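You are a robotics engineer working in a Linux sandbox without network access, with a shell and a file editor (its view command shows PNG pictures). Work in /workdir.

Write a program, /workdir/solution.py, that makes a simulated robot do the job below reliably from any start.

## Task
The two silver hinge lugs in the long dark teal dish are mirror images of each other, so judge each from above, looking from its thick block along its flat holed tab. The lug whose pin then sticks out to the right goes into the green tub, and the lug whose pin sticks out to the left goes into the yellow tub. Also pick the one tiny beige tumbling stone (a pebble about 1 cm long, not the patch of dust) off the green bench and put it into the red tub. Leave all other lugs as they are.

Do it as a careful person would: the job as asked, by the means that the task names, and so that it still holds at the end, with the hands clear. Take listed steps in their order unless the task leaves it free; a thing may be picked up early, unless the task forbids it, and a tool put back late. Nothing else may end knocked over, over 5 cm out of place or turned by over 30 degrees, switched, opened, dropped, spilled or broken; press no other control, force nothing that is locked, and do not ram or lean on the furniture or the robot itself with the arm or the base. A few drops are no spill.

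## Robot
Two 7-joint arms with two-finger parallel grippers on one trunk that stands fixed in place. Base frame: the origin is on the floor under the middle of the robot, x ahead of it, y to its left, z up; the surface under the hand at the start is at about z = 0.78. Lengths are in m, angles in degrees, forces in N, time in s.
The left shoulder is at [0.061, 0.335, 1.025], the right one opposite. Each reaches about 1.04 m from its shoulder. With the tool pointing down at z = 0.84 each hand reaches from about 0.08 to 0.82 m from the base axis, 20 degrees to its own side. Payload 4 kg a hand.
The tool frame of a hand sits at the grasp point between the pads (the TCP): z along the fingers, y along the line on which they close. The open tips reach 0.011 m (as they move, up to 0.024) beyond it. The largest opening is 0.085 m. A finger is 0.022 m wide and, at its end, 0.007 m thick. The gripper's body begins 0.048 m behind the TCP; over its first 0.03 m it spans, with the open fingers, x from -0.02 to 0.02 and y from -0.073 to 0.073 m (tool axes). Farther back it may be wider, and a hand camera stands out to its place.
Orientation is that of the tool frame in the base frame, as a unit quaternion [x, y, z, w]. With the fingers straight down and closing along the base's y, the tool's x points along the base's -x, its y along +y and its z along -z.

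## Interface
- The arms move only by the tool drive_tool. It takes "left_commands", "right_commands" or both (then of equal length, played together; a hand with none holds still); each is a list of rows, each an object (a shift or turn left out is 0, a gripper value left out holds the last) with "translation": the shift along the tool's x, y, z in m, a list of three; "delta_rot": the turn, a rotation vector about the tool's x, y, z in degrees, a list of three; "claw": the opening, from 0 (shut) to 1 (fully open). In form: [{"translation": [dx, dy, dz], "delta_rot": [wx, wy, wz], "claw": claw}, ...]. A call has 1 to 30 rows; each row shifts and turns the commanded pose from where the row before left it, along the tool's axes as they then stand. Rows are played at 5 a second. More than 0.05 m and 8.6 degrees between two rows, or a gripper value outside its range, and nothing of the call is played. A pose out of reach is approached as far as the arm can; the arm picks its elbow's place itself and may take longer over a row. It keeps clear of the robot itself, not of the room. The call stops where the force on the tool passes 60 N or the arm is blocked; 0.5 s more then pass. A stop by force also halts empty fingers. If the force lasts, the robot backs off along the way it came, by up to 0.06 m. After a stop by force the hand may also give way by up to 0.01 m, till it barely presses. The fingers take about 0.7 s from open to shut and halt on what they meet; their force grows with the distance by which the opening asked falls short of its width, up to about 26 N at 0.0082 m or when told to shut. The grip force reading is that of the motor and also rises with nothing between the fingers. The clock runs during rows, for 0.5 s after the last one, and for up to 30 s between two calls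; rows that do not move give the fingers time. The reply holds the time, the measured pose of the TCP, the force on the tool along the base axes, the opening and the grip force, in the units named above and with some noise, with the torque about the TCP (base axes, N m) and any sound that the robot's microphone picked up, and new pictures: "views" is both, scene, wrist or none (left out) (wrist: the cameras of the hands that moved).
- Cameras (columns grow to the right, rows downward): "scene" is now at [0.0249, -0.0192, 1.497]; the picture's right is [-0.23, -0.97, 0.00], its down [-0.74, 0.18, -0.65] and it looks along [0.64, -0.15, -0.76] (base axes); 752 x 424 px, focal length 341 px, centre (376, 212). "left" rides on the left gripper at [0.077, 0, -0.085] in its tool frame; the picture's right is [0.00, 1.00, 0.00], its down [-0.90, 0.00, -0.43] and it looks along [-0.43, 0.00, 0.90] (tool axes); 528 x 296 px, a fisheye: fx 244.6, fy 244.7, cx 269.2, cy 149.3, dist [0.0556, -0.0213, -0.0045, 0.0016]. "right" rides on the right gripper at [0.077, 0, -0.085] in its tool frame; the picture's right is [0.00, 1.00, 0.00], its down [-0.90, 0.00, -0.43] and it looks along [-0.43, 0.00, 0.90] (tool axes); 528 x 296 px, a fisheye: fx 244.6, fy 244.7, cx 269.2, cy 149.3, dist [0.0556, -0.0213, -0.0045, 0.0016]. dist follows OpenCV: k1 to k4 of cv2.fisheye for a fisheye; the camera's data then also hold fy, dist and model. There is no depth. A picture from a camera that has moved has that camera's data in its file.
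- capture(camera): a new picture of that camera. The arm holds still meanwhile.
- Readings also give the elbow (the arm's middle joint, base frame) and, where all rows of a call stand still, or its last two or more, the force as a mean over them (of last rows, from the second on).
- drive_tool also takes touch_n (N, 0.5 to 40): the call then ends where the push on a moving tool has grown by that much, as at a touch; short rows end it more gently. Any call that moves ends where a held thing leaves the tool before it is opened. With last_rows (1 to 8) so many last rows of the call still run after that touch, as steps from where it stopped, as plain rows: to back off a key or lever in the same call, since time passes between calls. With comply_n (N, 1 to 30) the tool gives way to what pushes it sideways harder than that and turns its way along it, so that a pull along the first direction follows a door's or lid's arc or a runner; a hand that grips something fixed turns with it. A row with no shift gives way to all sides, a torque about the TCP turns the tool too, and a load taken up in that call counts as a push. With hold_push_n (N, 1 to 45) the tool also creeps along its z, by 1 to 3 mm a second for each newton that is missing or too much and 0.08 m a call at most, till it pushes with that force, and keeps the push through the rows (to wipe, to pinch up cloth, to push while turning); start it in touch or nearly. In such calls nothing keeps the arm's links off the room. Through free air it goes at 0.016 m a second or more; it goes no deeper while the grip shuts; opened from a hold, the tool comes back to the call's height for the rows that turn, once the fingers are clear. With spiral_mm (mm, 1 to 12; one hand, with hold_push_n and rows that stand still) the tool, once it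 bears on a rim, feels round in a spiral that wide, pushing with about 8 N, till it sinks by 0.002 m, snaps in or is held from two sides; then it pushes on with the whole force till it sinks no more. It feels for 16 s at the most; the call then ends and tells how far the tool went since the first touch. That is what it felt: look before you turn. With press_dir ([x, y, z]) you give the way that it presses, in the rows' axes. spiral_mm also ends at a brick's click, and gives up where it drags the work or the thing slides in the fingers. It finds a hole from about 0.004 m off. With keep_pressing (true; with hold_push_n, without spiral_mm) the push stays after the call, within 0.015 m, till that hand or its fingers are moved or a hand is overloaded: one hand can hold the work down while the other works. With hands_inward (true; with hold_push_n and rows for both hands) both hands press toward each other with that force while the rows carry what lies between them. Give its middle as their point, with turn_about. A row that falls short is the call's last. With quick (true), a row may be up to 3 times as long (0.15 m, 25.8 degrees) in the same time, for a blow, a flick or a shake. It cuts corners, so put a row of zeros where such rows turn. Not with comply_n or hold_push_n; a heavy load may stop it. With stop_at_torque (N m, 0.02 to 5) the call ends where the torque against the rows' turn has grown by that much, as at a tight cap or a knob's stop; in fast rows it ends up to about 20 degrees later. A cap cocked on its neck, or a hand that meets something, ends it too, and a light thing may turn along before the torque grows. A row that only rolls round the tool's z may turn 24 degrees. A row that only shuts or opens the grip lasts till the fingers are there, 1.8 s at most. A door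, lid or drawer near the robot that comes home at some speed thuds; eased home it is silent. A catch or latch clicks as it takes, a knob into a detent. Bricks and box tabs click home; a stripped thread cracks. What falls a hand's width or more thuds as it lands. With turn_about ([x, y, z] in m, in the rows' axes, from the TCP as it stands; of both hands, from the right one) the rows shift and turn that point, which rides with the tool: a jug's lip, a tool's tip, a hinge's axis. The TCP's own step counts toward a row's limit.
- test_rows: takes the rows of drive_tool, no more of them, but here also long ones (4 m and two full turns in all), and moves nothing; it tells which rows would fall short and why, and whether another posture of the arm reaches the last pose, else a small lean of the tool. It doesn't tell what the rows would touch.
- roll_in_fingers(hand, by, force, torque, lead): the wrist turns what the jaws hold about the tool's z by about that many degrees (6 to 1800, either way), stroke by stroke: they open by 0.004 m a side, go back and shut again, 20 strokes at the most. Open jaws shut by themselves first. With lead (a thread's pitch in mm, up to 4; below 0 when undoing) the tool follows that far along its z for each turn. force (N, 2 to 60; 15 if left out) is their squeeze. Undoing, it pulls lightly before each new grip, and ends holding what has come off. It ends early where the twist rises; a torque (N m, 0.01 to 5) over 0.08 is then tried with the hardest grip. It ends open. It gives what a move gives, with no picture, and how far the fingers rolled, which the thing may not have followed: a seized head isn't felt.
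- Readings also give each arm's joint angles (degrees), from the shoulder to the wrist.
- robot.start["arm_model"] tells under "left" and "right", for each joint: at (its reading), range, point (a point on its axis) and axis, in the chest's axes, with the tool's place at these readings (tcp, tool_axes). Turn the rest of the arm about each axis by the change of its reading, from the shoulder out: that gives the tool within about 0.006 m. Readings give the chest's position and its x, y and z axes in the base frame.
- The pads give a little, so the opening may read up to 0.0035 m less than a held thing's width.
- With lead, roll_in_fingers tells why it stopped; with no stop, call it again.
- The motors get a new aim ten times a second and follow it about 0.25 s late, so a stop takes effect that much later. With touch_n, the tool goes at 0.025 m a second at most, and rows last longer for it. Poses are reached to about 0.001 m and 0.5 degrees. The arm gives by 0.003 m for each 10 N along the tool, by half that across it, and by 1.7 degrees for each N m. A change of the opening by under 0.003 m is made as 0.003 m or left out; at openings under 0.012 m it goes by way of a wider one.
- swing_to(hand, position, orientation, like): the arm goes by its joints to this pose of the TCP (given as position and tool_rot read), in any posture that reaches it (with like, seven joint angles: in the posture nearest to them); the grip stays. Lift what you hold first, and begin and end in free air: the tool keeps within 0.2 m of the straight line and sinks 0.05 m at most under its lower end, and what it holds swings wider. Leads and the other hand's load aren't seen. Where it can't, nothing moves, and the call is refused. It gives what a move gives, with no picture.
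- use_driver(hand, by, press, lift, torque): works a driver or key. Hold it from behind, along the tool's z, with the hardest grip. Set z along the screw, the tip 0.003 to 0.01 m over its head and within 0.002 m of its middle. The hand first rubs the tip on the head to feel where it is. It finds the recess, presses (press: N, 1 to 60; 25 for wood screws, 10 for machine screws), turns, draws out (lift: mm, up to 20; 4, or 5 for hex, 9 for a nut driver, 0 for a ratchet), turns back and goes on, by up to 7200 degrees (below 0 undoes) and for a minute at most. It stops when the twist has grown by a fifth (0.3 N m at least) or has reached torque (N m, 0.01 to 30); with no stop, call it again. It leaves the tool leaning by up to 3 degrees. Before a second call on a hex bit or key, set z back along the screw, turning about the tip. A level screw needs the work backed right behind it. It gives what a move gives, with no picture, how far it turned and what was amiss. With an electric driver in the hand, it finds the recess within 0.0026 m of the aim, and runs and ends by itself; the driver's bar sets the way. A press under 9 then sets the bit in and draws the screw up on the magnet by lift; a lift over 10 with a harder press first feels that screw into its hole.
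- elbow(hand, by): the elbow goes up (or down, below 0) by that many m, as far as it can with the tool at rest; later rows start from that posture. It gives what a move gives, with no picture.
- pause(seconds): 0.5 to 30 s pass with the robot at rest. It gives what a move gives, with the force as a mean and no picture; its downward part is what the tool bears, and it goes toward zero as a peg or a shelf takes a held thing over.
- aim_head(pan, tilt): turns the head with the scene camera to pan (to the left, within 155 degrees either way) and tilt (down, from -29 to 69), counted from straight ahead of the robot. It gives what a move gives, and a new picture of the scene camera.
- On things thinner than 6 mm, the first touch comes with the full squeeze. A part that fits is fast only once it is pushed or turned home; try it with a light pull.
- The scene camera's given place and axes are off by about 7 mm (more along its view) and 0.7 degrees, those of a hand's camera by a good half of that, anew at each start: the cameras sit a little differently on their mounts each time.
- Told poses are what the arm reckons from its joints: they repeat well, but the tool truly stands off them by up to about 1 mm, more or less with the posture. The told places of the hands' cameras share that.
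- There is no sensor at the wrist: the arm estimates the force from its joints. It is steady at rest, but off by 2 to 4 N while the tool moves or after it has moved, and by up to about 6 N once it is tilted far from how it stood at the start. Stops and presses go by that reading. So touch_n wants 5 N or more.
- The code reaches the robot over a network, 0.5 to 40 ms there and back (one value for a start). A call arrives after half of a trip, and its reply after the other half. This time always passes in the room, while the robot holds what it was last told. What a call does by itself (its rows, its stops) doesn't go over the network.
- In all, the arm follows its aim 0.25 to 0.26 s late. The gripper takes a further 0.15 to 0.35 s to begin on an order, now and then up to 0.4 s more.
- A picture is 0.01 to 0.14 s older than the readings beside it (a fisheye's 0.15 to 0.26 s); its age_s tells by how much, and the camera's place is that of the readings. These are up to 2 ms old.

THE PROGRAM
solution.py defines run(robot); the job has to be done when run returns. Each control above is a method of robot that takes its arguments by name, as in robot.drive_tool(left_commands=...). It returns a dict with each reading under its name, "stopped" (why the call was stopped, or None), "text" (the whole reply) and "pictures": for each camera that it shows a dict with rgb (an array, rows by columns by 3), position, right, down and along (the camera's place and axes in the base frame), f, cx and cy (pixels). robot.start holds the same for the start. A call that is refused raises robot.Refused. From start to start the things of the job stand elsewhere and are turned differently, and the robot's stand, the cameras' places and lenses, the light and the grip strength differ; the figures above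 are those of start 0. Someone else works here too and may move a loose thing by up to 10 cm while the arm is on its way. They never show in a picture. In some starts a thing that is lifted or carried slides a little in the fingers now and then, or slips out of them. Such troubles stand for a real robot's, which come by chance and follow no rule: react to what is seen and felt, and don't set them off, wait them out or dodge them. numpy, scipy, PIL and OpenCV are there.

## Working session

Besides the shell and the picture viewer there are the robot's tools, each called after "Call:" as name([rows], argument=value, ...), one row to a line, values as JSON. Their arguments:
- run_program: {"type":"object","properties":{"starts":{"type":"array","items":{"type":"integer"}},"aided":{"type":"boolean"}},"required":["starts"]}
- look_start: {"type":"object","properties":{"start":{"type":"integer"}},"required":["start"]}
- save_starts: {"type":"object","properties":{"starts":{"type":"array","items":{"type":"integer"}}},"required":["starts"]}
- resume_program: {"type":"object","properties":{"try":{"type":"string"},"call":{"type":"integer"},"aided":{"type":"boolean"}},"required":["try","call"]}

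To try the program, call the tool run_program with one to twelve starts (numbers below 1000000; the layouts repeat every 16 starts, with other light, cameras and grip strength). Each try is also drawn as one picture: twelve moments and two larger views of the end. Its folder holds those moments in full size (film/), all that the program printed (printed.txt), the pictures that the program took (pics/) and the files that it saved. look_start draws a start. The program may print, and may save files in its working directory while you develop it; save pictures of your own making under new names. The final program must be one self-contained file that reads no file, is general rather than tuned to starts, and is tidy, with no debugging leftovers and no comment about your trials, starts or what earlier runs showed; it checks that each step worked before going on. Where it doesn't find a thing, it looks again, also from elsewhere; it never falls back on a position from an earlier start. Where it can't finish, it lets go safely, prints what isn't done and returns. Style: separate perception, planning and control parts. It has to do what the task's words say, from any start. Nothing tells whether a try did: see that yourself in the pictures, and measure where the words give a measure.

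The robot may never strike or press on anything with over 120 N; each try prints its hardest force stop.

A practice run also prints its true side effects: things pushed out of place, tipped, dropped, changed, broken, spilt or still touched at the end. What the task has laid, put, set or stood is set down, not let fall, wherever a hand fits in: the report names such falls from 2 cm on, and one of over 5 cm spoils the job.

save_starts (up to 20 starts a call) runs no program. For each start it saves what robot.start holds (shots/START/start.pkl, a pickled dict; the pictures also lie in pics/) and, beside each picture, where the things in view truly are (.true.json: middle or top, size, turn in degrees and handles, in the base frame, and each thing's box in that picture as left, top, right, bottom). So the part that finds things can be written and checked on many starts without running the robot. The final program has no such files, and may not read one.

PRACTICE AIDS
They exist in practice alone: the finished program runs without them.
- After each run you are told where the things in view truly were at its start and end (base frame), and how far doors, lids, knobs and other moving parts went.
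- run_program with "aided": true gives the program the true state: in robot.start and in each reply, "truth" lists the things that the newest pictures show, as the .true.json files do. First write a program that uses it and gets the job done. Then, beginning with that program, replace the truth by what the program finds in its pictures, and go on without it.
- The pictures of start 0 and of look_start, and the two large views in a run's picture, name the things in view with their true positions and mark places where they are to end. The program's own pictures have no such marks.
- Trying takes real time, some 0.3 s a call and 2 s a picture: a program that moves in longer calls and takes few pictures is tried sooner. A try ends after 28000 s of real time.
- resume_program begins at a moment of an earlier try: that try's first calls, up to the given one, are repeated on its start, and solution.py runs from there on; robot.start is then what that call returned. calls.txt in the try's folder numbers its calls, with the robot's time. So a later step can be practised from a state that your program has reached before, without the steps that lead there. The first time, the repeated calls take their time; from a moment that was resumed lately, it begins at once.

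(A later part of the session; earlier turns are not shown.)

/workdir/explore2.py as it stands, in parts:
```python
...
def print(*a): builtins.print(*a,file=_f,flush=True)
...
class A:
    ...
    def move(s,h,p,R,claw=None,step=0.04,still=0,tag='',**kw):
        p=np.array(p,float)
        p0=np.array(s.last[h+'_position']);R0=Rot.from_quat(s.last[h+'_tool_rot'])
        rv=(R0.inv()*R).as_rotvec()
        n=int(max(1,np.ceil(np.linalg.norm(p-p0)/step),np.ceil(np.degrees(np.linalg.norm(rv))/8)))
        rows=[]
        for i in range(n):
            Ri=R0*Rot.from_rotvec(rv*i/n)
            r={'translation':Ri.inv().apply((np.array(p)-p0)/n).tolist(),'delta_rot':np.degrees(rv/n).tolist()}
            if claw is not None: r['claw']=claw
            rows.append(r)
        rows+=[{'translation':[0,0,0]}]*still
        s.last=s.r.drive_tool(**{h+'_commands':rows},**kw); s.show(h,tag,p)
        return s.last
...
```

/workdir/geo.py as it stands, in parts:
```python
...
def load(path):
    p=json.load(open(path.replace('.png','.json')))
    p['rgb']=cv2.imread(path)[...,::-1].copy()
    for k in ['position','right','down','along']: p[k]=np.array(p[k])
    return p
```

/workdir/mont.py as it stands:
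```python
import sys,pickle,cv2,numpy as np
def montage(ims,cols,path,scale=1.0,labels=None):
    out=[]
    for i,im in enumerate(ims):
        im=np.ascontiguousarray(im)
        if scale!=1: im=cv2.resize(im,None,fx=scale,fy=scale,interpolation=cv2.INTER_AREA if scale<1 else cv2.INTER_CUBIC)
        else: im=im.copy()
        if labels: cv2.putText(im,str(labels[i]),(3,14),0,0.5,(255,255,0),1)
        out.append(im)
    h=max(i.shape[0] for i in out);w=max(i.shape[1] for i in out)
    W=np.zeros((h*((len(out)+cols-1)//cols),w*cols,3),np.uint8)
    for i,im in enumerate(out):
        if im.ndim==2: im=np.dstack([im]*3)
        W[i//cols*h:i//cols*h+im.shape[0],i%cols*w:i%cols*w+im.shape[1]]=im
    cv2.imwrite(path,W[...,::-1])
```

View /tmp/o.png

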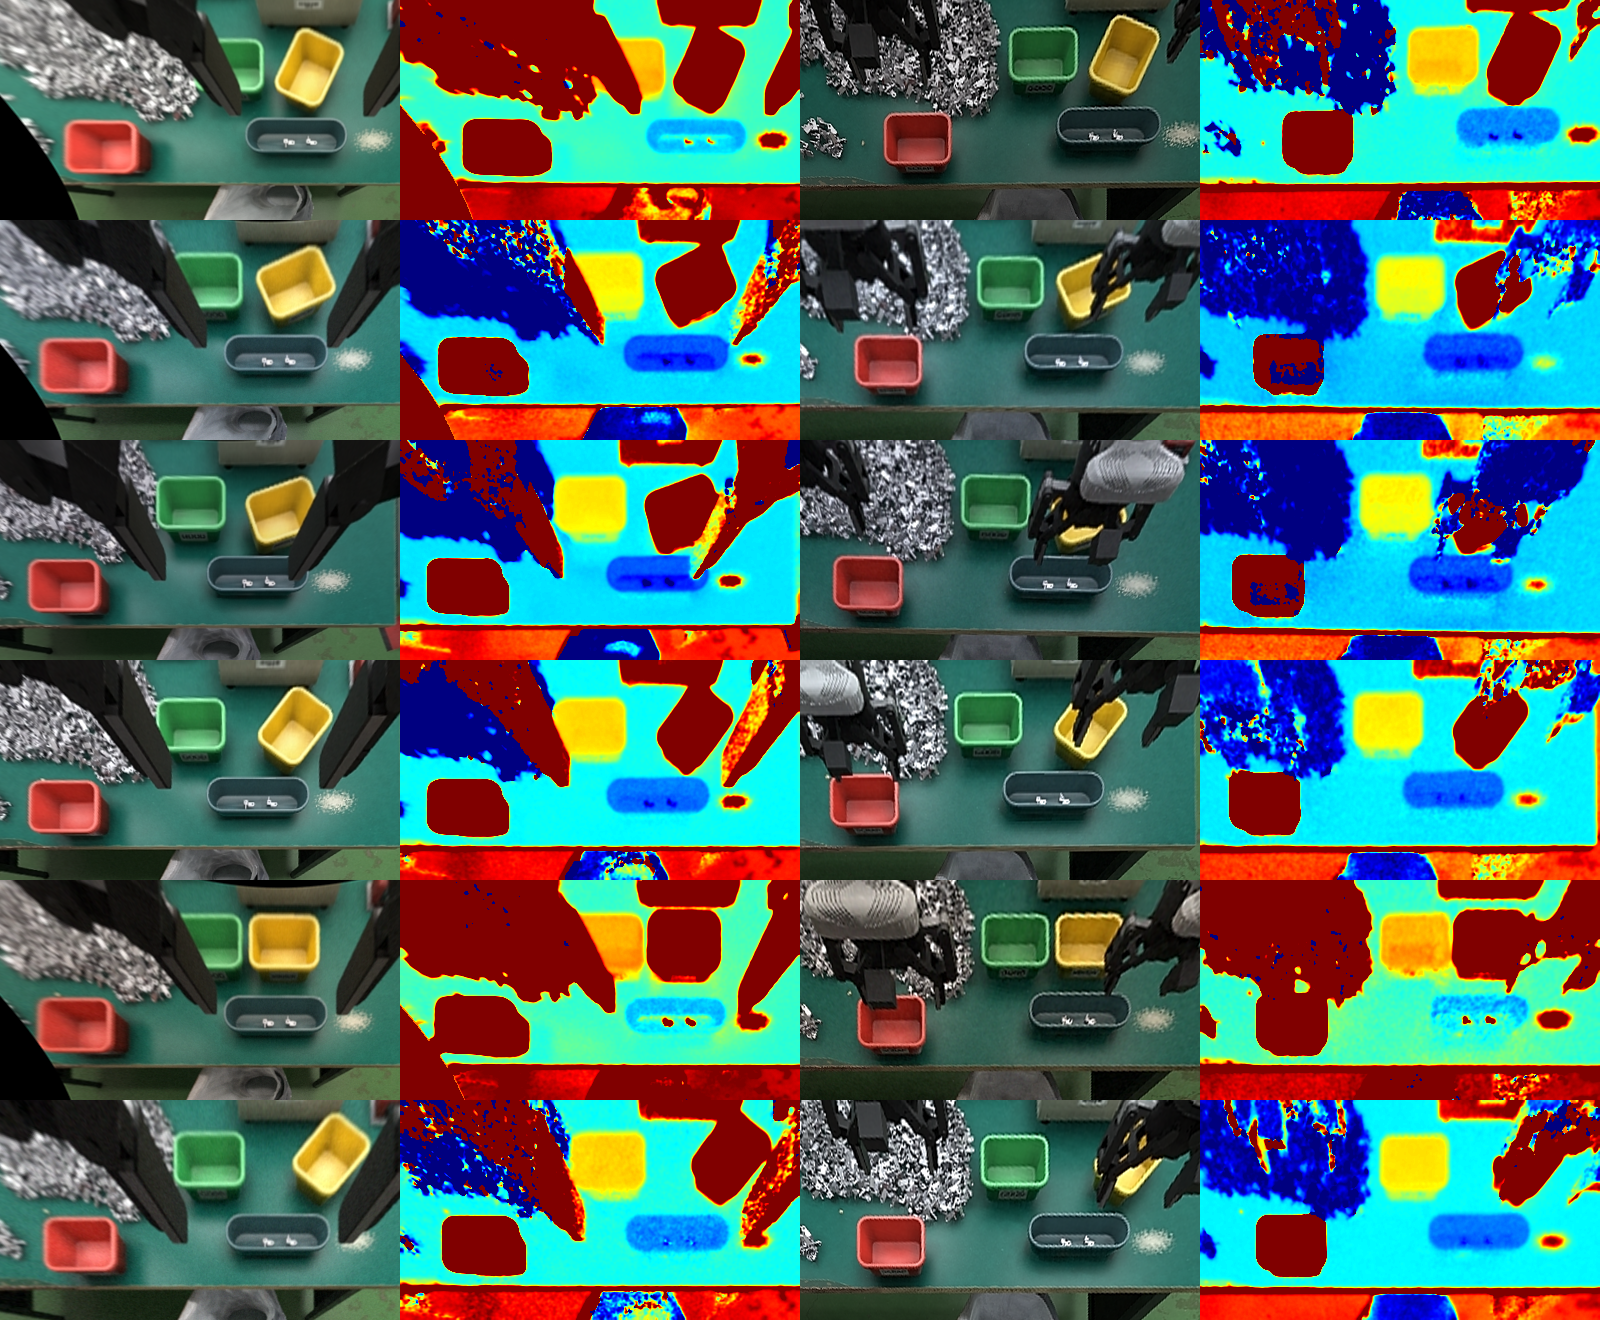

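```bash
mkdir -p /workdir/src; cd /workdir/src; cat > a_head.py <<'E'
"""Sort the two hinge lugs in the dish by the side of their pin, and bin the tumbling stone.

The file has five parts: the shapes of the things, perception (pictures to places),
planning (places to hand poses), control (hand poses to robot calls) and the job itself.
Lengths are in metres and angles in degrees; places are in the base frame.
"""
from dataclasses import dataclass, replace
from functools import cached_property
from itertools import product

import cv2
import numpy as np
from scipy import ndimage, optimize
from scipy.spatial.transform import Rotation

# ======================================================================================
# Shapes
# ======================================================================================

BENCH_Z = 0.78
CLUTTER_HEIGHT = 0.04       # how high loose parts are taken to be heaped on the bench
FULL_OPENING = 0.085
PAD_HALF_WIDTH = 0.011
PAD_THICKNESS = 0.007

# A lug, measured from the middle of its block: "along" runs down the tab, "across" to its left.
BLOCK_HALF, BLOCK_HEIGHT = 0.0055, 0.011
TAB_END, TAB_HEIGHT, HOLE_AT = 0.0225, 0.003, 0.0172
PIN_END, PIN_HEIGHT = 0.0155, 0.007


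def unit(angle):
    """The level direction that lies this far to the left of the base's x."""
    return np.array([np.cos(np.radians(angle)), np.sin(np.radians(angle))])


def turned(xy, angle):
    """Level vectors turned to the left by the angle."""
    return xy[..., :1] * unit(angle) + xy[..., 1:2] * unit(angle + 90)


def at_height(xy, z):
    xy = np.asarray(xy, float)
    return np.concatenate([xy, np.broadcast_to(z, xy.shape[:-1])[..., None]], axis=-1)


def wrapped(angle, period=360):
    return (angle + period / 2) % period - period / 2


@dataclass(frozen=True)
class VesselShape:
    """An open vessel with sloping walls; sections are (length, width, corner radius)."""
    rim: tuple
    floor: tuple
    height: float
    wall: float
    floor_height: float = 0.004


TUB = VesselShape(rim=(0.156, 0.118, 0.026), floor=(0.118, 0.080, 0.008), height=0.055, wall=0.007)
DISH = VesselShape(rim=(0.246, 0.084, 0.040), floor=(0.212, 0.050, 0.023), height=0.045, wall=0.004)
VESSEL_SHAPES = {"dish": DISH, "green tub": TUB, "yellow tub": TUB, "red tub": TUB}


@dataclass(frozen=True, eq=False)
class Vessel:
    name: str
    xy: np.ndarray
    yaw: float
    fit: float = 1.0

    @property
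    def shape(self):
        return VESSEL_SHAPES[self.name]

    @property
    def floor_z(self):
        return BENCH_Z + self.shape.floor_height

    @property
    def rim_z(self):
        return BENCH_Z + self.shape.height

    def outside(self, xy, level=1.0):
        """Signed distance from the outer wall at a level from 0 (foot) to 1 (rim)."""
        shape = self.shape
        foot = np.add(shape.floor, (2 * shape.wall, 2 * shape.wall, shape.wall))
        length, width, corner = (low + level * (high - low) for low, high in zip(foot, shape.rim))
        local = np.abs(turned(np.asarray(xy) - self.xy, -self.yaw))
        along = local[..., 0] - length / 2 + corner
        across = local[..., 1] - width / 2 + corner
        return (np.hypot(np.maximum(along, 0), np.maximum(across, 0))
                + np.minimum(np.maximum(along, across), 0) - corner)

    def holds(self, xy):
        return bool(self.outside(xy, 0.0) < 0)


@dataclass(frozen=True, eq=False)
class Part:
    """A lug or the stone, lying on a floor at height z."""
    kind: str
    xy: np.ndarray
    z: float
    yaw: float                  # of the long side; of an upright lug, from block to tab
    length: float
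    width: float
    score: float = 0.0
    pin: str = None             # "left" or "right" for an upright lug, whose xy is its block


def tip_reach(opening):
    """How far the finger tips stand beyond the TCP: they swing on a link as they shut."""
    return np.sqrt(0.0575 ** 2 - (opening / 2 - 0.0057) ** 2) - 0.0332


def gripper_solids(opening):
    """The fingers and their links as stacks of rectangles (x from, x to, y from, y to, z)."""
    inner, tip = opening / 2, tip_reach(opening)
    pad, half = inner + PAD_THICKNESS, PAD_HALF_WIDTH
    finger = [
        [(-half, half, inner, pad, tip), (-half, half, inner, pad, tip - 0.038)],
        [(-0.009, 0.009, pad, pad + 0.007, tip - 0.006), (-0.010, 0.010, pad, pad + 0.008, tip - 0.040)],
        [(-0.014, 0.014, inner, pad + 0.012, tip - 0.040), (-0.018, 0.018, inner, pad + 0.027, tip - 0.046),
         (-0.019, 0.019, 0.0, max(0.066, pad + 0.025), -0.068)],
    ]
    mirrored = [[(x0, x1, -y1, -y0, z) for x0, x1, y0, y1, z in solid] for solid in finger]
    body = [(-0.02, 0.02, -0.025, 0.025, -0.048), (-0.02, 0.02, -0.045, 0.045, -0.084)]
    return finger + mirrored + [body]


def surface_points(solid, spacing):
    """Points over the sides of a stack of rectangles."""
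    points = []
    for low, high in zip(solid, solid[1:]):
        for x0, x1, y0, y1, z in np.linspace(low, high, int(abs(high[4] - low[4]) / spacing) + 2):
            xs = np.linspace(x0, x1, int((x1 - x0) / spacing) + 2)
            ys = np.linspace(y0, y1, int((y1 - y0) / spacing) + 2)
            points += [(x, y, z) for x in xs for y in (y0, y1)]
            points += [(x, y, z) for x in (x0, x1) for y in ys[1:-1]]
    return np.array(points)


E
cat > b_view.py <<'E'
# ======================================================================================
# Perception
# ======================================================================================

def ramp(value, low, high):
    return np.clip((value - low) / (high - low), 0, 1).astype(np.float32)


def disc(radius):
    size = 2 * int(round(radius)) + 1
    return cv2.getStructuringElement(cv2.MORPH_ELLIPSE, (size, size))


def bilinear(image, pixels):
    """The values of a one-channel image at (column, row) places."""
    return ndimage.map_coordinates(image, [pixels[..., 1], pixels[..., 0]], order=1, mode="nearest")


def to_pixels(picture, rays):
    """Pixels of directions given in the camera's own axes."""
    x, y, z = np.moveaxis(rays, -1, 0)
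    if picture.get("model") == "fisheye":
        radius = np.maximum(np.hypot(x, y), 1e-9)
        angle = np.arctan2(radius, z)
        scale = angle * np.polyval([*picture["dist"][::-1], 1], angle ** 2) / radius
    else:
        scale = 1 / np.maximum(z, 1e-6)
    return np.stack([picture["cx"] + picture["f"] * x * scale,
                     picture["cy"] + picture.get("fy", picture["f"]) * y * scale], axis=-1)


def camera_axes(picture):
    return np.array([picture["right"], picture["down"], picture["along"]], float)


def white_balance(picture):
    """Channel gains that make the pale, nearly grey things in the picture grey."""
    rgb = cv2.GaussianBlur(np.asarray(picture["rgb"], np.float32), (0, 0), 1.5).reshape(-1, 3)
    rgb = rgb[(rgb.min(axis=1) > 70) & (rgb.max(axis=1) < 245)]
    gains = np.ones(3, np.float32)
    for limit in (0.2, 0.12, 0.08):
        balanced = rgb * gains
        grey = rgb[np.ptp(balanced, axis=1) < limit * balanced.max(axis=1)]
        if len(grey) > 200:
            gains = np.median(grey[:, 1:2] / grey, axis=0)
    return gains


@dataclass(frozen=True, eq=False)
class Shot:
    """A picture of a hand's camera, with the state of that hand."""
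    picture: dict
    tcp: np.ndarray
    rotation: np.ndarray
    opening: float

    @property
    def axes(self):
        """The camera's axes in the tool frame."""
        return camera_axes(self.picture) @ self.rotation

    @property
    def told_mount(self):
        return (np.asarray(self.picture["position"]) - self.tcp) @ self.rotation


def fingertip_outline(opening):
    """Points on the outline of both pads, and for each a point just inside that outline."""
    inner, outer = opening / 2, opening / 2 + PAD_THICKNESS
    tip, near, step = tip_reach(opening), PAD_HALF_WIDTH, 0.001
    pairs = [((near, y, tip), (near, y, tip - step)) for y in np.linspace(inner + step, outer - step, 8)]
    pairs += [((near, outer, z), (near, outer - step, z)) for z in tip - np.linspace(0.001, 0.005, 5)]
    if opening > 0.012:
        pairs += [((-near, inner, z), (-near, inner + step, z)) for z in tip - np.linspace(0.003, 0.03, 8)]
    pairs = np.array(pairs)
    pairs = np.concatenate([pairs, pairs * (1, -1, 1)])
    return pairs[:, 0], pairs[:, 1]


def calibrate_mount(shots):
    """The camera's true place on the hand, from where its own empty fingers show in pictures."""
    told = np.mean([shot.told_mount for shot in shots], axis=0)
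    cases = []
    for shot in shots:
        edge, inside = fingertip_outline(shot.opening)
        edge_px, inside_px, beside_px = (to_pixels(shot.picture, (points - told) @ shot.axes.T)
                                         for points in (edge, inside, edge + edge_direction(edge, inside)))
        along = beside_px - edge_px
        normal = along[:, ::-1] * (1, -1) / np.linalg.norm(along, axis=1, keepdims=True)
        normal *= np.sign(np.sum(normal * (inside_px - edge_px), axis=1, keepdims=True))
        bright = cv2.GaussianBlur(np.asarray(shot.picture["rgb"], np.float32).max(axis=2), (0, 0), 0.7)
        cases.append((shot, edge, normal, bright))

    def contrast(mounts, reach):
        total = 0
        for shot, edge, normal, bright in cases:
            pixels = to_pixels(shot.picture, (edge - mounts[..., None, :]) @ shot.axes.T)
            step = bilinear(bright, pixels - reach * normal) - bilinear(bright, pixels + reach * normal)
            total = total + np.tanh(step / 50).mean(axis=-1)
        return total / len(cases)

    grid = np.array(list(product(np.arange(-0.012, 0.0121, 0.001), repeat=3)))
    mount = told + grid[np.argmax(contrast(told + grid, 2.0))]
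    mount = mount + grid[np.argmax(contrast(mount + grid / 8, 1.2))] / 8
    return mount, float(contrast(mount, 2.0))


def edge_direction(edge, inside):
    """A short step along each outline edge: the tips' edges run along y, the others along z."""
    on_tip = np.abs(inside - edge)[:, 2:] > 0
    return np.where(on_tip, (0, 0.001, 0), (0, 0, 0.001))


class View:
    """A colour-balanced picture with its camera's place, and what in it is hidden."""

    def __init__(self, picture, gains, shot=None, mount=None):
        self.picture, self.shot, self.mount = picture, shot, mount
        self.rgb = np.asarray(picture["rgb"], np.float32) * gains / np.float32(255)
        self.axes = camera_axes(picture)
        self.position = np.asarray(picture["position"]) if shot is None else shot.tcp + shot.rotation @ mount

    def project(self, points):
        return to_pixels(self.picture, (points - self.position) @ self.axes.T)

    def slid(self, points, z):
        """Where the sight lines through the points meet the level z."""
        rays = points - self.position
        return self.position[:2] + rays[..., :2] * (z - self.position[2]) / rays[..., 2:]

    @cached_property
    def visible(self):
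        """1 where the picture shows the room, 0 on the gripper and outside the lens's circle."""
        visible = (cv2.blur(self.rgb.max(axis=2), (5, 5)) > 0.03).astype(np.uint8)
        for solid in gripper_solids(self.shot.opening) if self.shot else ():
            pixels = to_pixels(self.picture, (surface_points(solid, 0.02) - self.mount) @ self.shot.axes.T)
            cv2.fillConvexPoly(visible, cv2.convexHull(np.round(pixels).astype(np.int32)), 0)
        return cv2.erode(visible, disc(3)).astype(np.float32)

    @cached_property
    def hsv(self):
        return cv2.cvtColor(cv2.GaussianBlur(self.rgb, (0, 0), 1.0), cv2.COLOR_RGB2HSV)

    @cached_property
    def bench_hue(self):
        hue, saturation, _ = np.moveaxis(self.hsv, -1, 0)
        bench = hue[(np.abs(hue - 167) < 14) & (saturation > 0.3) & (self.visible > 0)]
        return float(np.median(bench)) if len(bench) > 500 else 168.0

    def coloured(self, name):
        """How much each pixel has the colour of the bench or of that vessel, from 0 to 1."""
        hue, saturation, _ = np.moveaxis(self.hsv, -1, 0)
        middle, spread, least = {
            "bench": (self.bench_hue, 14, 0.07), "dish": (self.bench_hue + 22, 13, 0.14),
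            "green tub": (133, 16, 0.16), "yellow tub": (42, 14, 0.25), "red tub": (3, 14, 0.25),
        }[name]
        return (ramp(np.abs(wrapped(hue - middle)), spread + 3, spread - 3)
                * ramp(saturation, 0.7 * least, 1.3 * least))


class Plan:
    """A view redrawn as seen from straight above, true for things at the level z."""

    def __init__(self, view, centre, half_size, z, cell):
        self.view, self.z, self.cell = view, z, cell
        self.corner = np.asarray(centre) - half_size
        counts = np.round(2 * np.broadcast_to(half_size, 2) / cell).astype(int) + 1
        self.xy = self.corner + cell * np.moveaxis(np.indices(counts), 0, -1)
        self.pixels = view.project(at_height(self.xy, z)).astype(np.float32)
        self.visible = cv2.remap(view.visible, self.pixels, None, cv2.INTER_LINEAR) > 0.99

    def draw(self, image):
        return cv2.remap(image, self.pixels, None, cv2.INTER_LINEAR, borderMode=cv2.BORDER_REPLICATE)

    def read(self, grid, xy):
        return bilinear(grid, ((xy - self.corner) / self.cell)[..., ::-1])


def silhouette_distance(view, vessel, xy):
    """Signed distance from the vessel's outline in a plan of that view at the rim's level."""
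    points = at_height(xy, vessel.rim_z)
    return np.min([vessel.outside(view.slid(points, BENCH_Z + level * vessel.shape.height), level)
                   for level in (0.1, 0.5, 1.0)], axis=0)


def find_vessel(view, name, centre, half_size):
    """The vessel whose outline best fits its colour within this part of the bench, or None."""
    vessel = Vessel(name, np.zeros(2), 0.0)
    margin = vessel.shape.rim[0] / 2 + 0.03
    colour = view.coloured(name)

    coarse = Plan(view, centre, np.add(half_size, margin), vessel.rim_z, 0.005)
    evidence = (2 * coarse.draw(colour) - 1) * coarse.visible
    span = int(margin / coarse.cell)
    stencil_xy = coarse.cell * (np.moveaxis(np.indices((2 * span + 1,) * 2), 0, -1) - span)
    matches = []
    for yaw in range(0, 180, 10):
        distance = replace(vessel, yaw=yaw).outside(stencil_xy)
        stencil = (distance < 0).astype(np.float32) - ((distance > 0) & (distance < 0.025))
        match = cv2.matchTemplate(evidence, stencil.astype(np.float32), cv2.TM_CCORR)
        row, column = np.unravel_index(np.argmax(match), match.shape)
        matches.append((match[row, column], yaw, coarse.xy[row + span, column + span]))
    _, yaw, xy = max(matches, key=lambda match: match[0])

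    fine = Plan(view, xy, margin, vessel.rim_z, 0.002)
    near = fine.visible & (np.abs(replace(vessel, xy=xy, yaw=yaw).outside(fine.xy) - 0.003) < 0.022)
    places, seen = fine.xy[near], fine.draw(colour)[near]
    if seen.sum() < 300:
        return None

    def moved(change):
        return replace(vessel, xy=xy + change[:2] / 1000, yaw=yaw + change[2])

    def expected(change):
        return 0.5 - 0.5 * np.tanh(silhouette_distance(view, moved(change), places) / 0.002)

    change = optimize.least_squares(lambda change: expected(change) - seen, np.zeros(3), max_nfev=25).x
    model = expected(change)
    overlap = np.minimum(model, seen).sum() / np.maximum(model, seen).sum()
    in_sight = fine.visible[moved(change).outside(fine.xy) < 0].mean()
    found = replace(moved(change), fit=float(overlap * min(1.0, in_sight / 0.6)))
    return found if found.fit > 0.6 else None


E
cat > /workdir/t_cal.py <<'E'
import pickle,json,glob,sys
exec(open('src/a_head.py').read()+open('src/b_view.py').read())
def mkshot(r,h,pic=None): return Shot(pic or r['pictures'][h],np.array(r[h+'_position']),Rotation.from_quat(r[h+'_tool_rot']).as_matrix(),r[h+'_gripper_width'])
from mont import montage
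N={'dish':'dark teal weighing dish','green tub':'good tub','yellow tub':'mirror tub','red tub':'scrap tub'}
ims=[]
for s in range(16):
    d=pickle.load(open(f'shots/{s}/start.pkl','rb'))
    T={t['name']:t for c in ['left','scene','right'] for t in json.load(open(f'shots/{s}/pics/000_{c}.true.json'))['things']}
    if N['dish'] not in T: T[N['dish']]={'centre':np.array(T['scrap tub']['centre'])+[0.035,-0.46,0],'yaw':-90}
    for h in ['left','right','scene']:
        g=white_balance(d['pictures'][h])
        if h=='scene': v=View(d['pictures'][h],g);o=f'{s} {h[0]}'
        else:
            sh=mkshot(d,h); m,c=calibrate_mount([sh]); v=View(sh.picture,g,sh,m)
            o=f'{s} {h[0]} {np.round((m-sh.told_mount)*1000,1)} {c:.2f}'
        o+=f' hue {v.bench_hue:.0f}'
        for n in N:
            f=find_vessel(v,n,(0.65,0),(0.3,0.7))
            o+=f' |{n[0]} '+('-' if f is None else '%.0f %.0f %.0f° %.2f'%(*((f.xy-T[N[n]]['centre'][:2])*1000),wrapped(f.yaw-T[N[n]]['yaw'],180),f.fit))
        print(o)
        if h=='right' and s<6: ims.append((np.clip(v.rgb*(0.6+0.4*v.visible[...,None])+0.25*(1-v.visible[...,None])*[0,0,1],0,1)*255).astype(np.uint8))
montage(ims,3,'/tmp/o.png')
E
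cd /workdir; time python3 t_cal.py
```

```text
0 l [-2.2 -4.6 -1. ] 0.83 hue 166 |d -7 6 2° 0.69 |g - |y - |r -3 -3 1° 0.88
0 r [ 0.9  0.8 -2.2] 0.79 hue 167 |d -5 1 -0° 0.83 |g - |y -1 -2 1° 0.85 |r -2 4 3° 0.90
0 s hue 171 |d 20 -25 -1° 0.74 |g 11 -14 -56° 0.64 |y 41 -34 2° 0.85 |r 13 -17 1° 0.83
1 l [ 0.6 -1.1  4.4] 0.87 hue 167 |d -7 9 2° 0.70 |g - |y - |r -2 -2 1° 0.88
1 r [ 1.8  0.6 -4.1] 0.90 hue 168 |d -9 1 -0° 0.80 |g -23 -14 72° 0.62 |y 12 -1 2° 0.82 |r -5 1 2° 0.92
1 s hue 171 |d 1 -22 -1° 0.72 |g 5 -24 -1° 0.82 |y - |r 5 -20 0° 0.84
2 l [3.9 0.9 1.9] 0.94 hue 167 |d -5 7 1° 0.66 |g - |y - |r -2 -3 1° 0.88
2 r [-2.4 -1.  -1.2] 0.90 hue 168 |d -4 -1 1° 0.72 |g 1 -0 -7° 0.87 |y 14 -3 -2° 0.69 |r -2 -2 1° 0.93
2 s hue 170 |d -5 -3 0° 0.69 |g -7 -5 -1° 0.82 |y - |r -7 -10 1° 0.83
3 l [-2.9  0.6  6.5] 0.91 hue 166 |d -4 2 2° 0.72 |g - |y - |r -6 -5 1° 0.89
3 r [4.6 2.1 0. ] 0.85 hue 167 |d -1 -4 2° 0.71 |g - |y 7 -4 -1° 0.75 |r -2 -7 2° 0.91
3 s hue 170 |d 8 3 -1° 0.71 |g 11 0 1° 0.88 |y - |r 14 3 -2° 0.83
4 l [ 4.  -0.1 -2.7] 0.90 hue 168 |d -4 3 1° 0.73 |g - |y -7 19 84° 0.63 |r 0 -5 1° 0.87
4 r [ 1.1 -1.5  0.5] 0.81 hue 168 |d -4 1 -0° 0.87 |g - |y -3 1 -1° 0.86 |r -2 -0 0° 0.89
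4 s hue 171 |d -4 16 -0° 0.73 |g -1 15 -1° 0.80 |y -3 17 -1° 0.69 |r 0 14 0° 0.84
5 l [ 1.1  4.9 -4.4] 0.88 hue 167 |d -6 8 1° 0.73 |g - |y - |r -2 -1 1° 0.87
5 r [-2.2 -2.   1.9] 0.89 hue 168 |d -4 1 0° 0.83 |g -1 -4 1° 0.88 |y 6 -2 2° 0.85 |r -5 -1 3° 0.91
5 s hue 171 |d -8 9 -1° 0.76 |g -4 6 1° 0.83 |y -2 2 -2° 0.62 |r 2 5 -2° 0.84
6 l [ 1.1 -1.6 -1. ] 0.79 hue 168 |d 0 12 -3° 0.70 |g - |y - |r -4 -1 1° 0.86
6 r [-0.9 -2.4  4.1] 0.88 hue 168 |d -3 0 0° 0.81 |g -16 -14 75° 0.62 |y 4 1 3° 0.81 |r -2 1 3° 0.92
6 s hue 171 |d 1 12 -0° 0.73 |g 2 9 -1° 0.82 |y 2 14 -0° 0.64 |r 8 5 1° 0.84
7 l [-1.7 -1.6  4.9] 0.87 hue 167 |d -8 8 1° 0.73 |g - |y -2 11 -6° 0.86 |r -4 -2 1° 0.88
7 r [ 0.1 -3.7 -9.1] 0.93 hue 168 |d -7 -1 1° 0.79 |g -7 -2 2° 0.82 |y -9 1 1° 0.81 |r -7 -2 2° 0.92
7 s hue 171 |d 29 -5 -0° 0.74 |g - |y 36 -7 2° 0.75 |r 26 2 1° 0.84
8 l [ 0.5  1.3 -1.5] 0.87 hue 168 |d -5 8 2° 0.70 |g - |y 1 4 -6° 0.70 |r -4 -2 1° 0.88
8 r [ 1.3  0.6 -1.1] 0.74 hue 168 |d -2 -1 2° 0.74 |g -0 0 3° 0.84 |y -1 -3 0° 0.83 |r -2 0 1° 0.92
8 s hue 172 |d -3 -6 -3° 0.78 |g 7 -5 2° 0.79 |y - |r 7 5 -1° 0.82
9 l [ 1.9  0.4 -0.7] 0.78 hue 167 |d -7 8 1° 0.71 |g - |y 9 3 -8° 0.68 |r -3 -1 1° 0.85
9 r [-1.   1.   7.3] 0.57 hue 167 |d -1 -1 0° 0.90 |g - |y 4 0 -0° 0.84 |r -2 -4 -0° 0.87
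9 s hue 171 |d -29 10 1° 0.66 |g -37 4 -0° 0.76 |y -42 10 -1° 0.63 |r -24 -7 -0° 0.83
10 l [1.6 0.4 9.6] 0.74 hue 167 |d -3 14 2° 0.69 |g - |y -5 14 1° 0.87 |r 1 2 1° 0.86
10 r [-0.5  1.5  2.6] 0.79 hue 168 |d -1 -3 2° 0.72 |g - |y 4 -9 3° 0.80 |r 2 -3 1° 0.92
10 s hue 170 |d 31 -10 -1° 0.72 |g - |y - |r 26 -3 1° 0.84
11 l [-3.1  0.4  4.4] 0.84 hue 166 |d -6 12 3° 0.64 |g - |y - |r -4 -4 0° 0.88
11 r [0.4 1.4 4.1] 0.93 hue 167 |d -9 -1 0° 0.75 |g - |y -6 -3 1° 0.81 |r -6 -5 1° 0.92
11 s hue 170 |d 8 12 -1° 0.71 |g 11 12 -1° 0.82 |y 3 14 -0° 0.64 |r 11 14 -3° 0.83
12 l [0.8 0.6 7.5] 0.89 hue 168 |d -4 4 1° 0.72 |g - |y -4 2 -0° 0.71 |r -3 -3 1° 0.88
12 r [-0.6  1.6  8. ] 0.90 hue 168 |d 0 -3 1° 0.72 |g - |y 25 -12 2° 0.83 |r 5 -4 1° 0.92
12 s hue 173 |d 5 24 -1° 0.71 |g 8 23 -1° 0.82 |y - |r 9 25 1° 0.83
13 l [1.9 1.4 0.8] 0.92 hue 168 |d -4 10 2° 0.69 |g - |y -4 10 2° 0.76 |r 2 1 0° 0.86
13 r [ 2.1  0.3 -1.5] 0.81 hue 168 |d -1 -3 1° 0.73 |g - |y - |r 0 -5 2° 0.91
13 s hue 170 |d 0 1 -1° 0.72 |g 2 -0 -0° 0.84 |y - |r 3 3 -2° 0.83
14 l [-0.9 -0.2  3.1] 0.58 hue 166 |d 7 -1 -6° 0.66 |g -12 10 -77° 0.75 |y - |r 0 -8 1° 0.89
14 r [-0.2 -0.2  4.3] 0.87 hue 167 |d -6 2 -0° 0.73 |g -22 -17 78° 0.66 |y -2 2 -0° 0.81 |r -2 5 2° 0.92
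14 s hue 172 |d 8 -4 -1° 0.71 |g 9 -6 1° 0.75 |y 13 -1 -4° 0.70 |r 5 -4 5° 0.72
15 l [ 1.5  0.5 -2.1] 0.95 hue 167 |d -4 8 1° 0.73 |g - |y - |r -2 -2 1° 0.87
15 r [-4.7  1.6  7.9] 0.91 hue 167 |d -2 2 -0° 0.69 |g -13 -12 73° 0.63 |y 5 0 6° 0.76 |r 1 2 2° 0.92
15 s hue 171 |d 3 -1 -0° 0.69 |g 4 -1 3° 0.84 |y - |r 5 -2 0° 0.83
real	0m34.881s
user	0m33.942s
sys	0m0.847s
```

View /tmp/o.png

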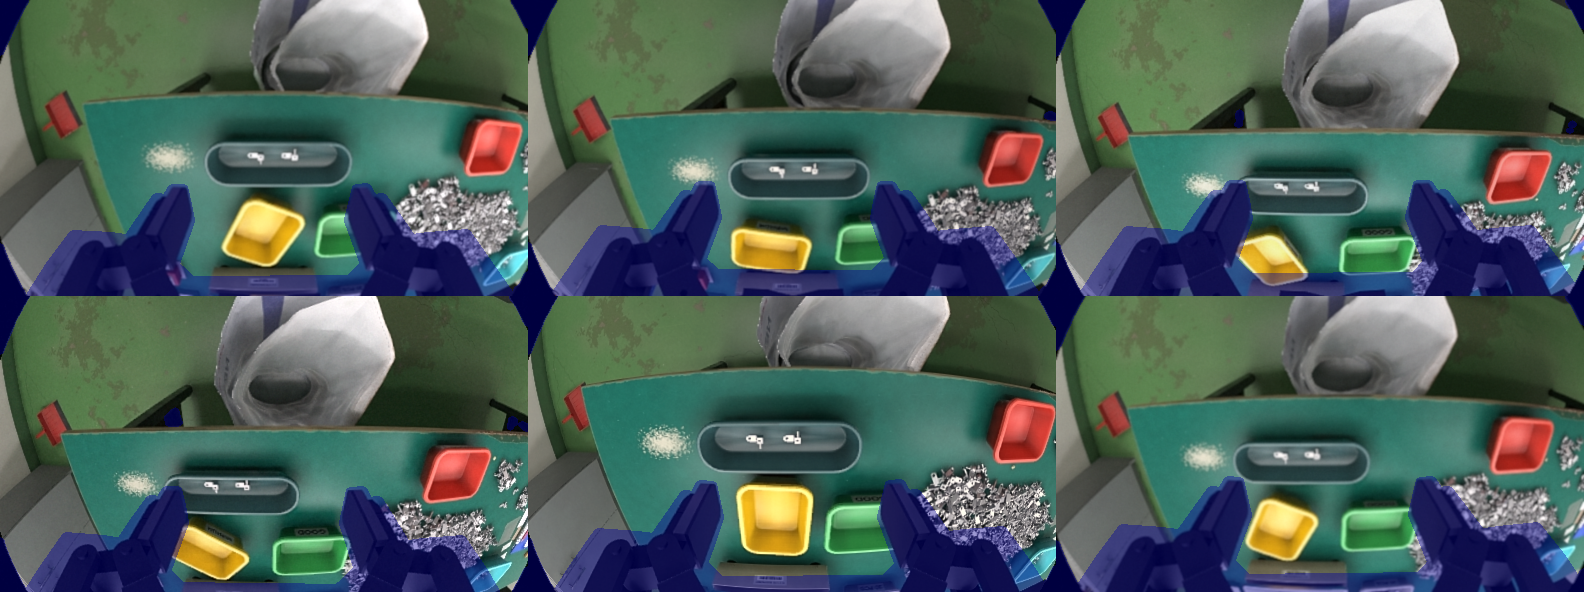

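```bash
cd /workdir; cat > devlib.py <<'E'
import pickle,json,glob,sys
exec(''.join(open(f).read() for f in sorted(glob.glob('/workdir/src/[a-z]_*.py'))))
from mont import montage
N={'dish':'dark teal weighing dish','green tub':'good tub','yellow tub':'mirror tub','red tub':'scrap tub'}
AX=np.array([[0,1,0],[-0.9031,0,-0.4294],[-0.4294,0,0.9031]]);MT=np.array([0.077,0,-0.0845])
def picshot(p,w):
    R=camera_axes(p).T@AX
    return Shot(p,np.array(p['position'])-R@MT,R,w)
def u8(x): return (np.clip(x,0,1)*255).astype(np.uint8)
W={'dish_closed':0,'dish_open':0.085,'lug':0.04,'lug_low':0.04,'lifted':0.028,'tub':0.028,'released':0.04,'survey_closed':0,'survey_open':0.085,'s1':0,'s2':0,'stone':0.022,'gripped':0.028,'down':0.028}
def old_views(run):
    L=pickle.load(open(run+'/log.pkl','rb'));out=[]
    for h in ['right','left']:
        g=white_balance(L[0]['pictures'][h])
        S=[(r,picshot(r['pictures'][h],W[r['tag']])) for r in L[1:] if h in r['pictures']]
        m,c=calibrate_mount([s for r,s in S if r['tag'].endswith(('open','closed'))])
        out+=[(r['tag'],View(s.picture,g,s,m),r['truth']) for r,s in S]
    return out
E
cat > /tmp/t.py <<'E'
import sys; sys.path.insert(0,'/workdir')
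from devlib import *
def grid(im,n):
    im=im.copy();im[::n,::3]=255;im[::3,::n]=255;return im
ims=[]
for run in ['runs/004_start0','runs/005_start1']:
    V=old_views(run)
    for tag,v,T in V:
        if tag in('dish_open','survey_open'):
            print(tag,np.round((calibrate_mount([v.shot])[0]-MT)*1000,1),np.round((v.mount-MT)*1000,1))
        if tag in('dish_closed','survey_closed','lug','stone'): print(tag,np.round((calibrate_mount([v.shot])[0]-MT)*1000,1),calibrate_mount([v.shot])[1])
    dish={'runs/004_start0':(0.61,-0.34),'runs/005_start1':(0.61,-0.29)}[run]
    v=[v for t,v,T in V if t=='dish_open'][0]
    ims.append(grid(u8(Plan(v,dish,(0.05,0.13),0.825,0.0004).draw(v.rgb)),25))
    ims.append(grid(u8(Plan(v,dish,(0.05,0.13),0.784,0.0004).draw(v.rgb)),25))
    v=[v for t,v,T in V if t=='released'][0]
    ims.append(grid(u8(Plan(v,np.add(dish,(0.16,0.16)),(0.07,0.1),0.835,0.0004).draw(v.rgb)),25))
    ims.append(grid(u8(Plan(v,np.add(dish,(0.16,0.16)),(0.07,0.1),0.784,0.0004).draw(v.rgb)),25))
montage(ims,2,'/tmp/o.png')
E
python3 /tmp/t.py
```

```text
dish_closed [  8.5  -0.1 -13.5] 0.9857358336448669
dish_open [ 0.9 -0.1 -1.6] [ 1.2  0.1 -2.3]
lug [ 12.9 -10.1 -11.5] 0.46450334787368774
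lug [-4.9  1.  13.5] 0.49129757285118103
survey_closed [  8.9 -11.2  -7.5] 0.5724435448646545
survey_open [ 1.7 -6.9 -6.5] [ 3.9 -5.4 -9.5]
stone [ 0.1 -4.5 -4.5] 0.6899292469024658
dish_closed [ 6.9 -4.4 -3.5] 0.5049968361854553
dish_open [ 0.8  1.  -3.6] [ 0.8  1.1 -3.6]
lug [-5.7  2.  13.4] 0.4668274521827698
lug [ 10.7  -7.4 -12.6] 0.4449949264526367
survey_closed [ 11.5  -2.  -13.5] 0.812191903591156
survey_open [-0.  -1.5  4.3] [-0.  -1.1  4.6]
stone [ 0.  -1.6 -1.5] 0.5088057518005371
```

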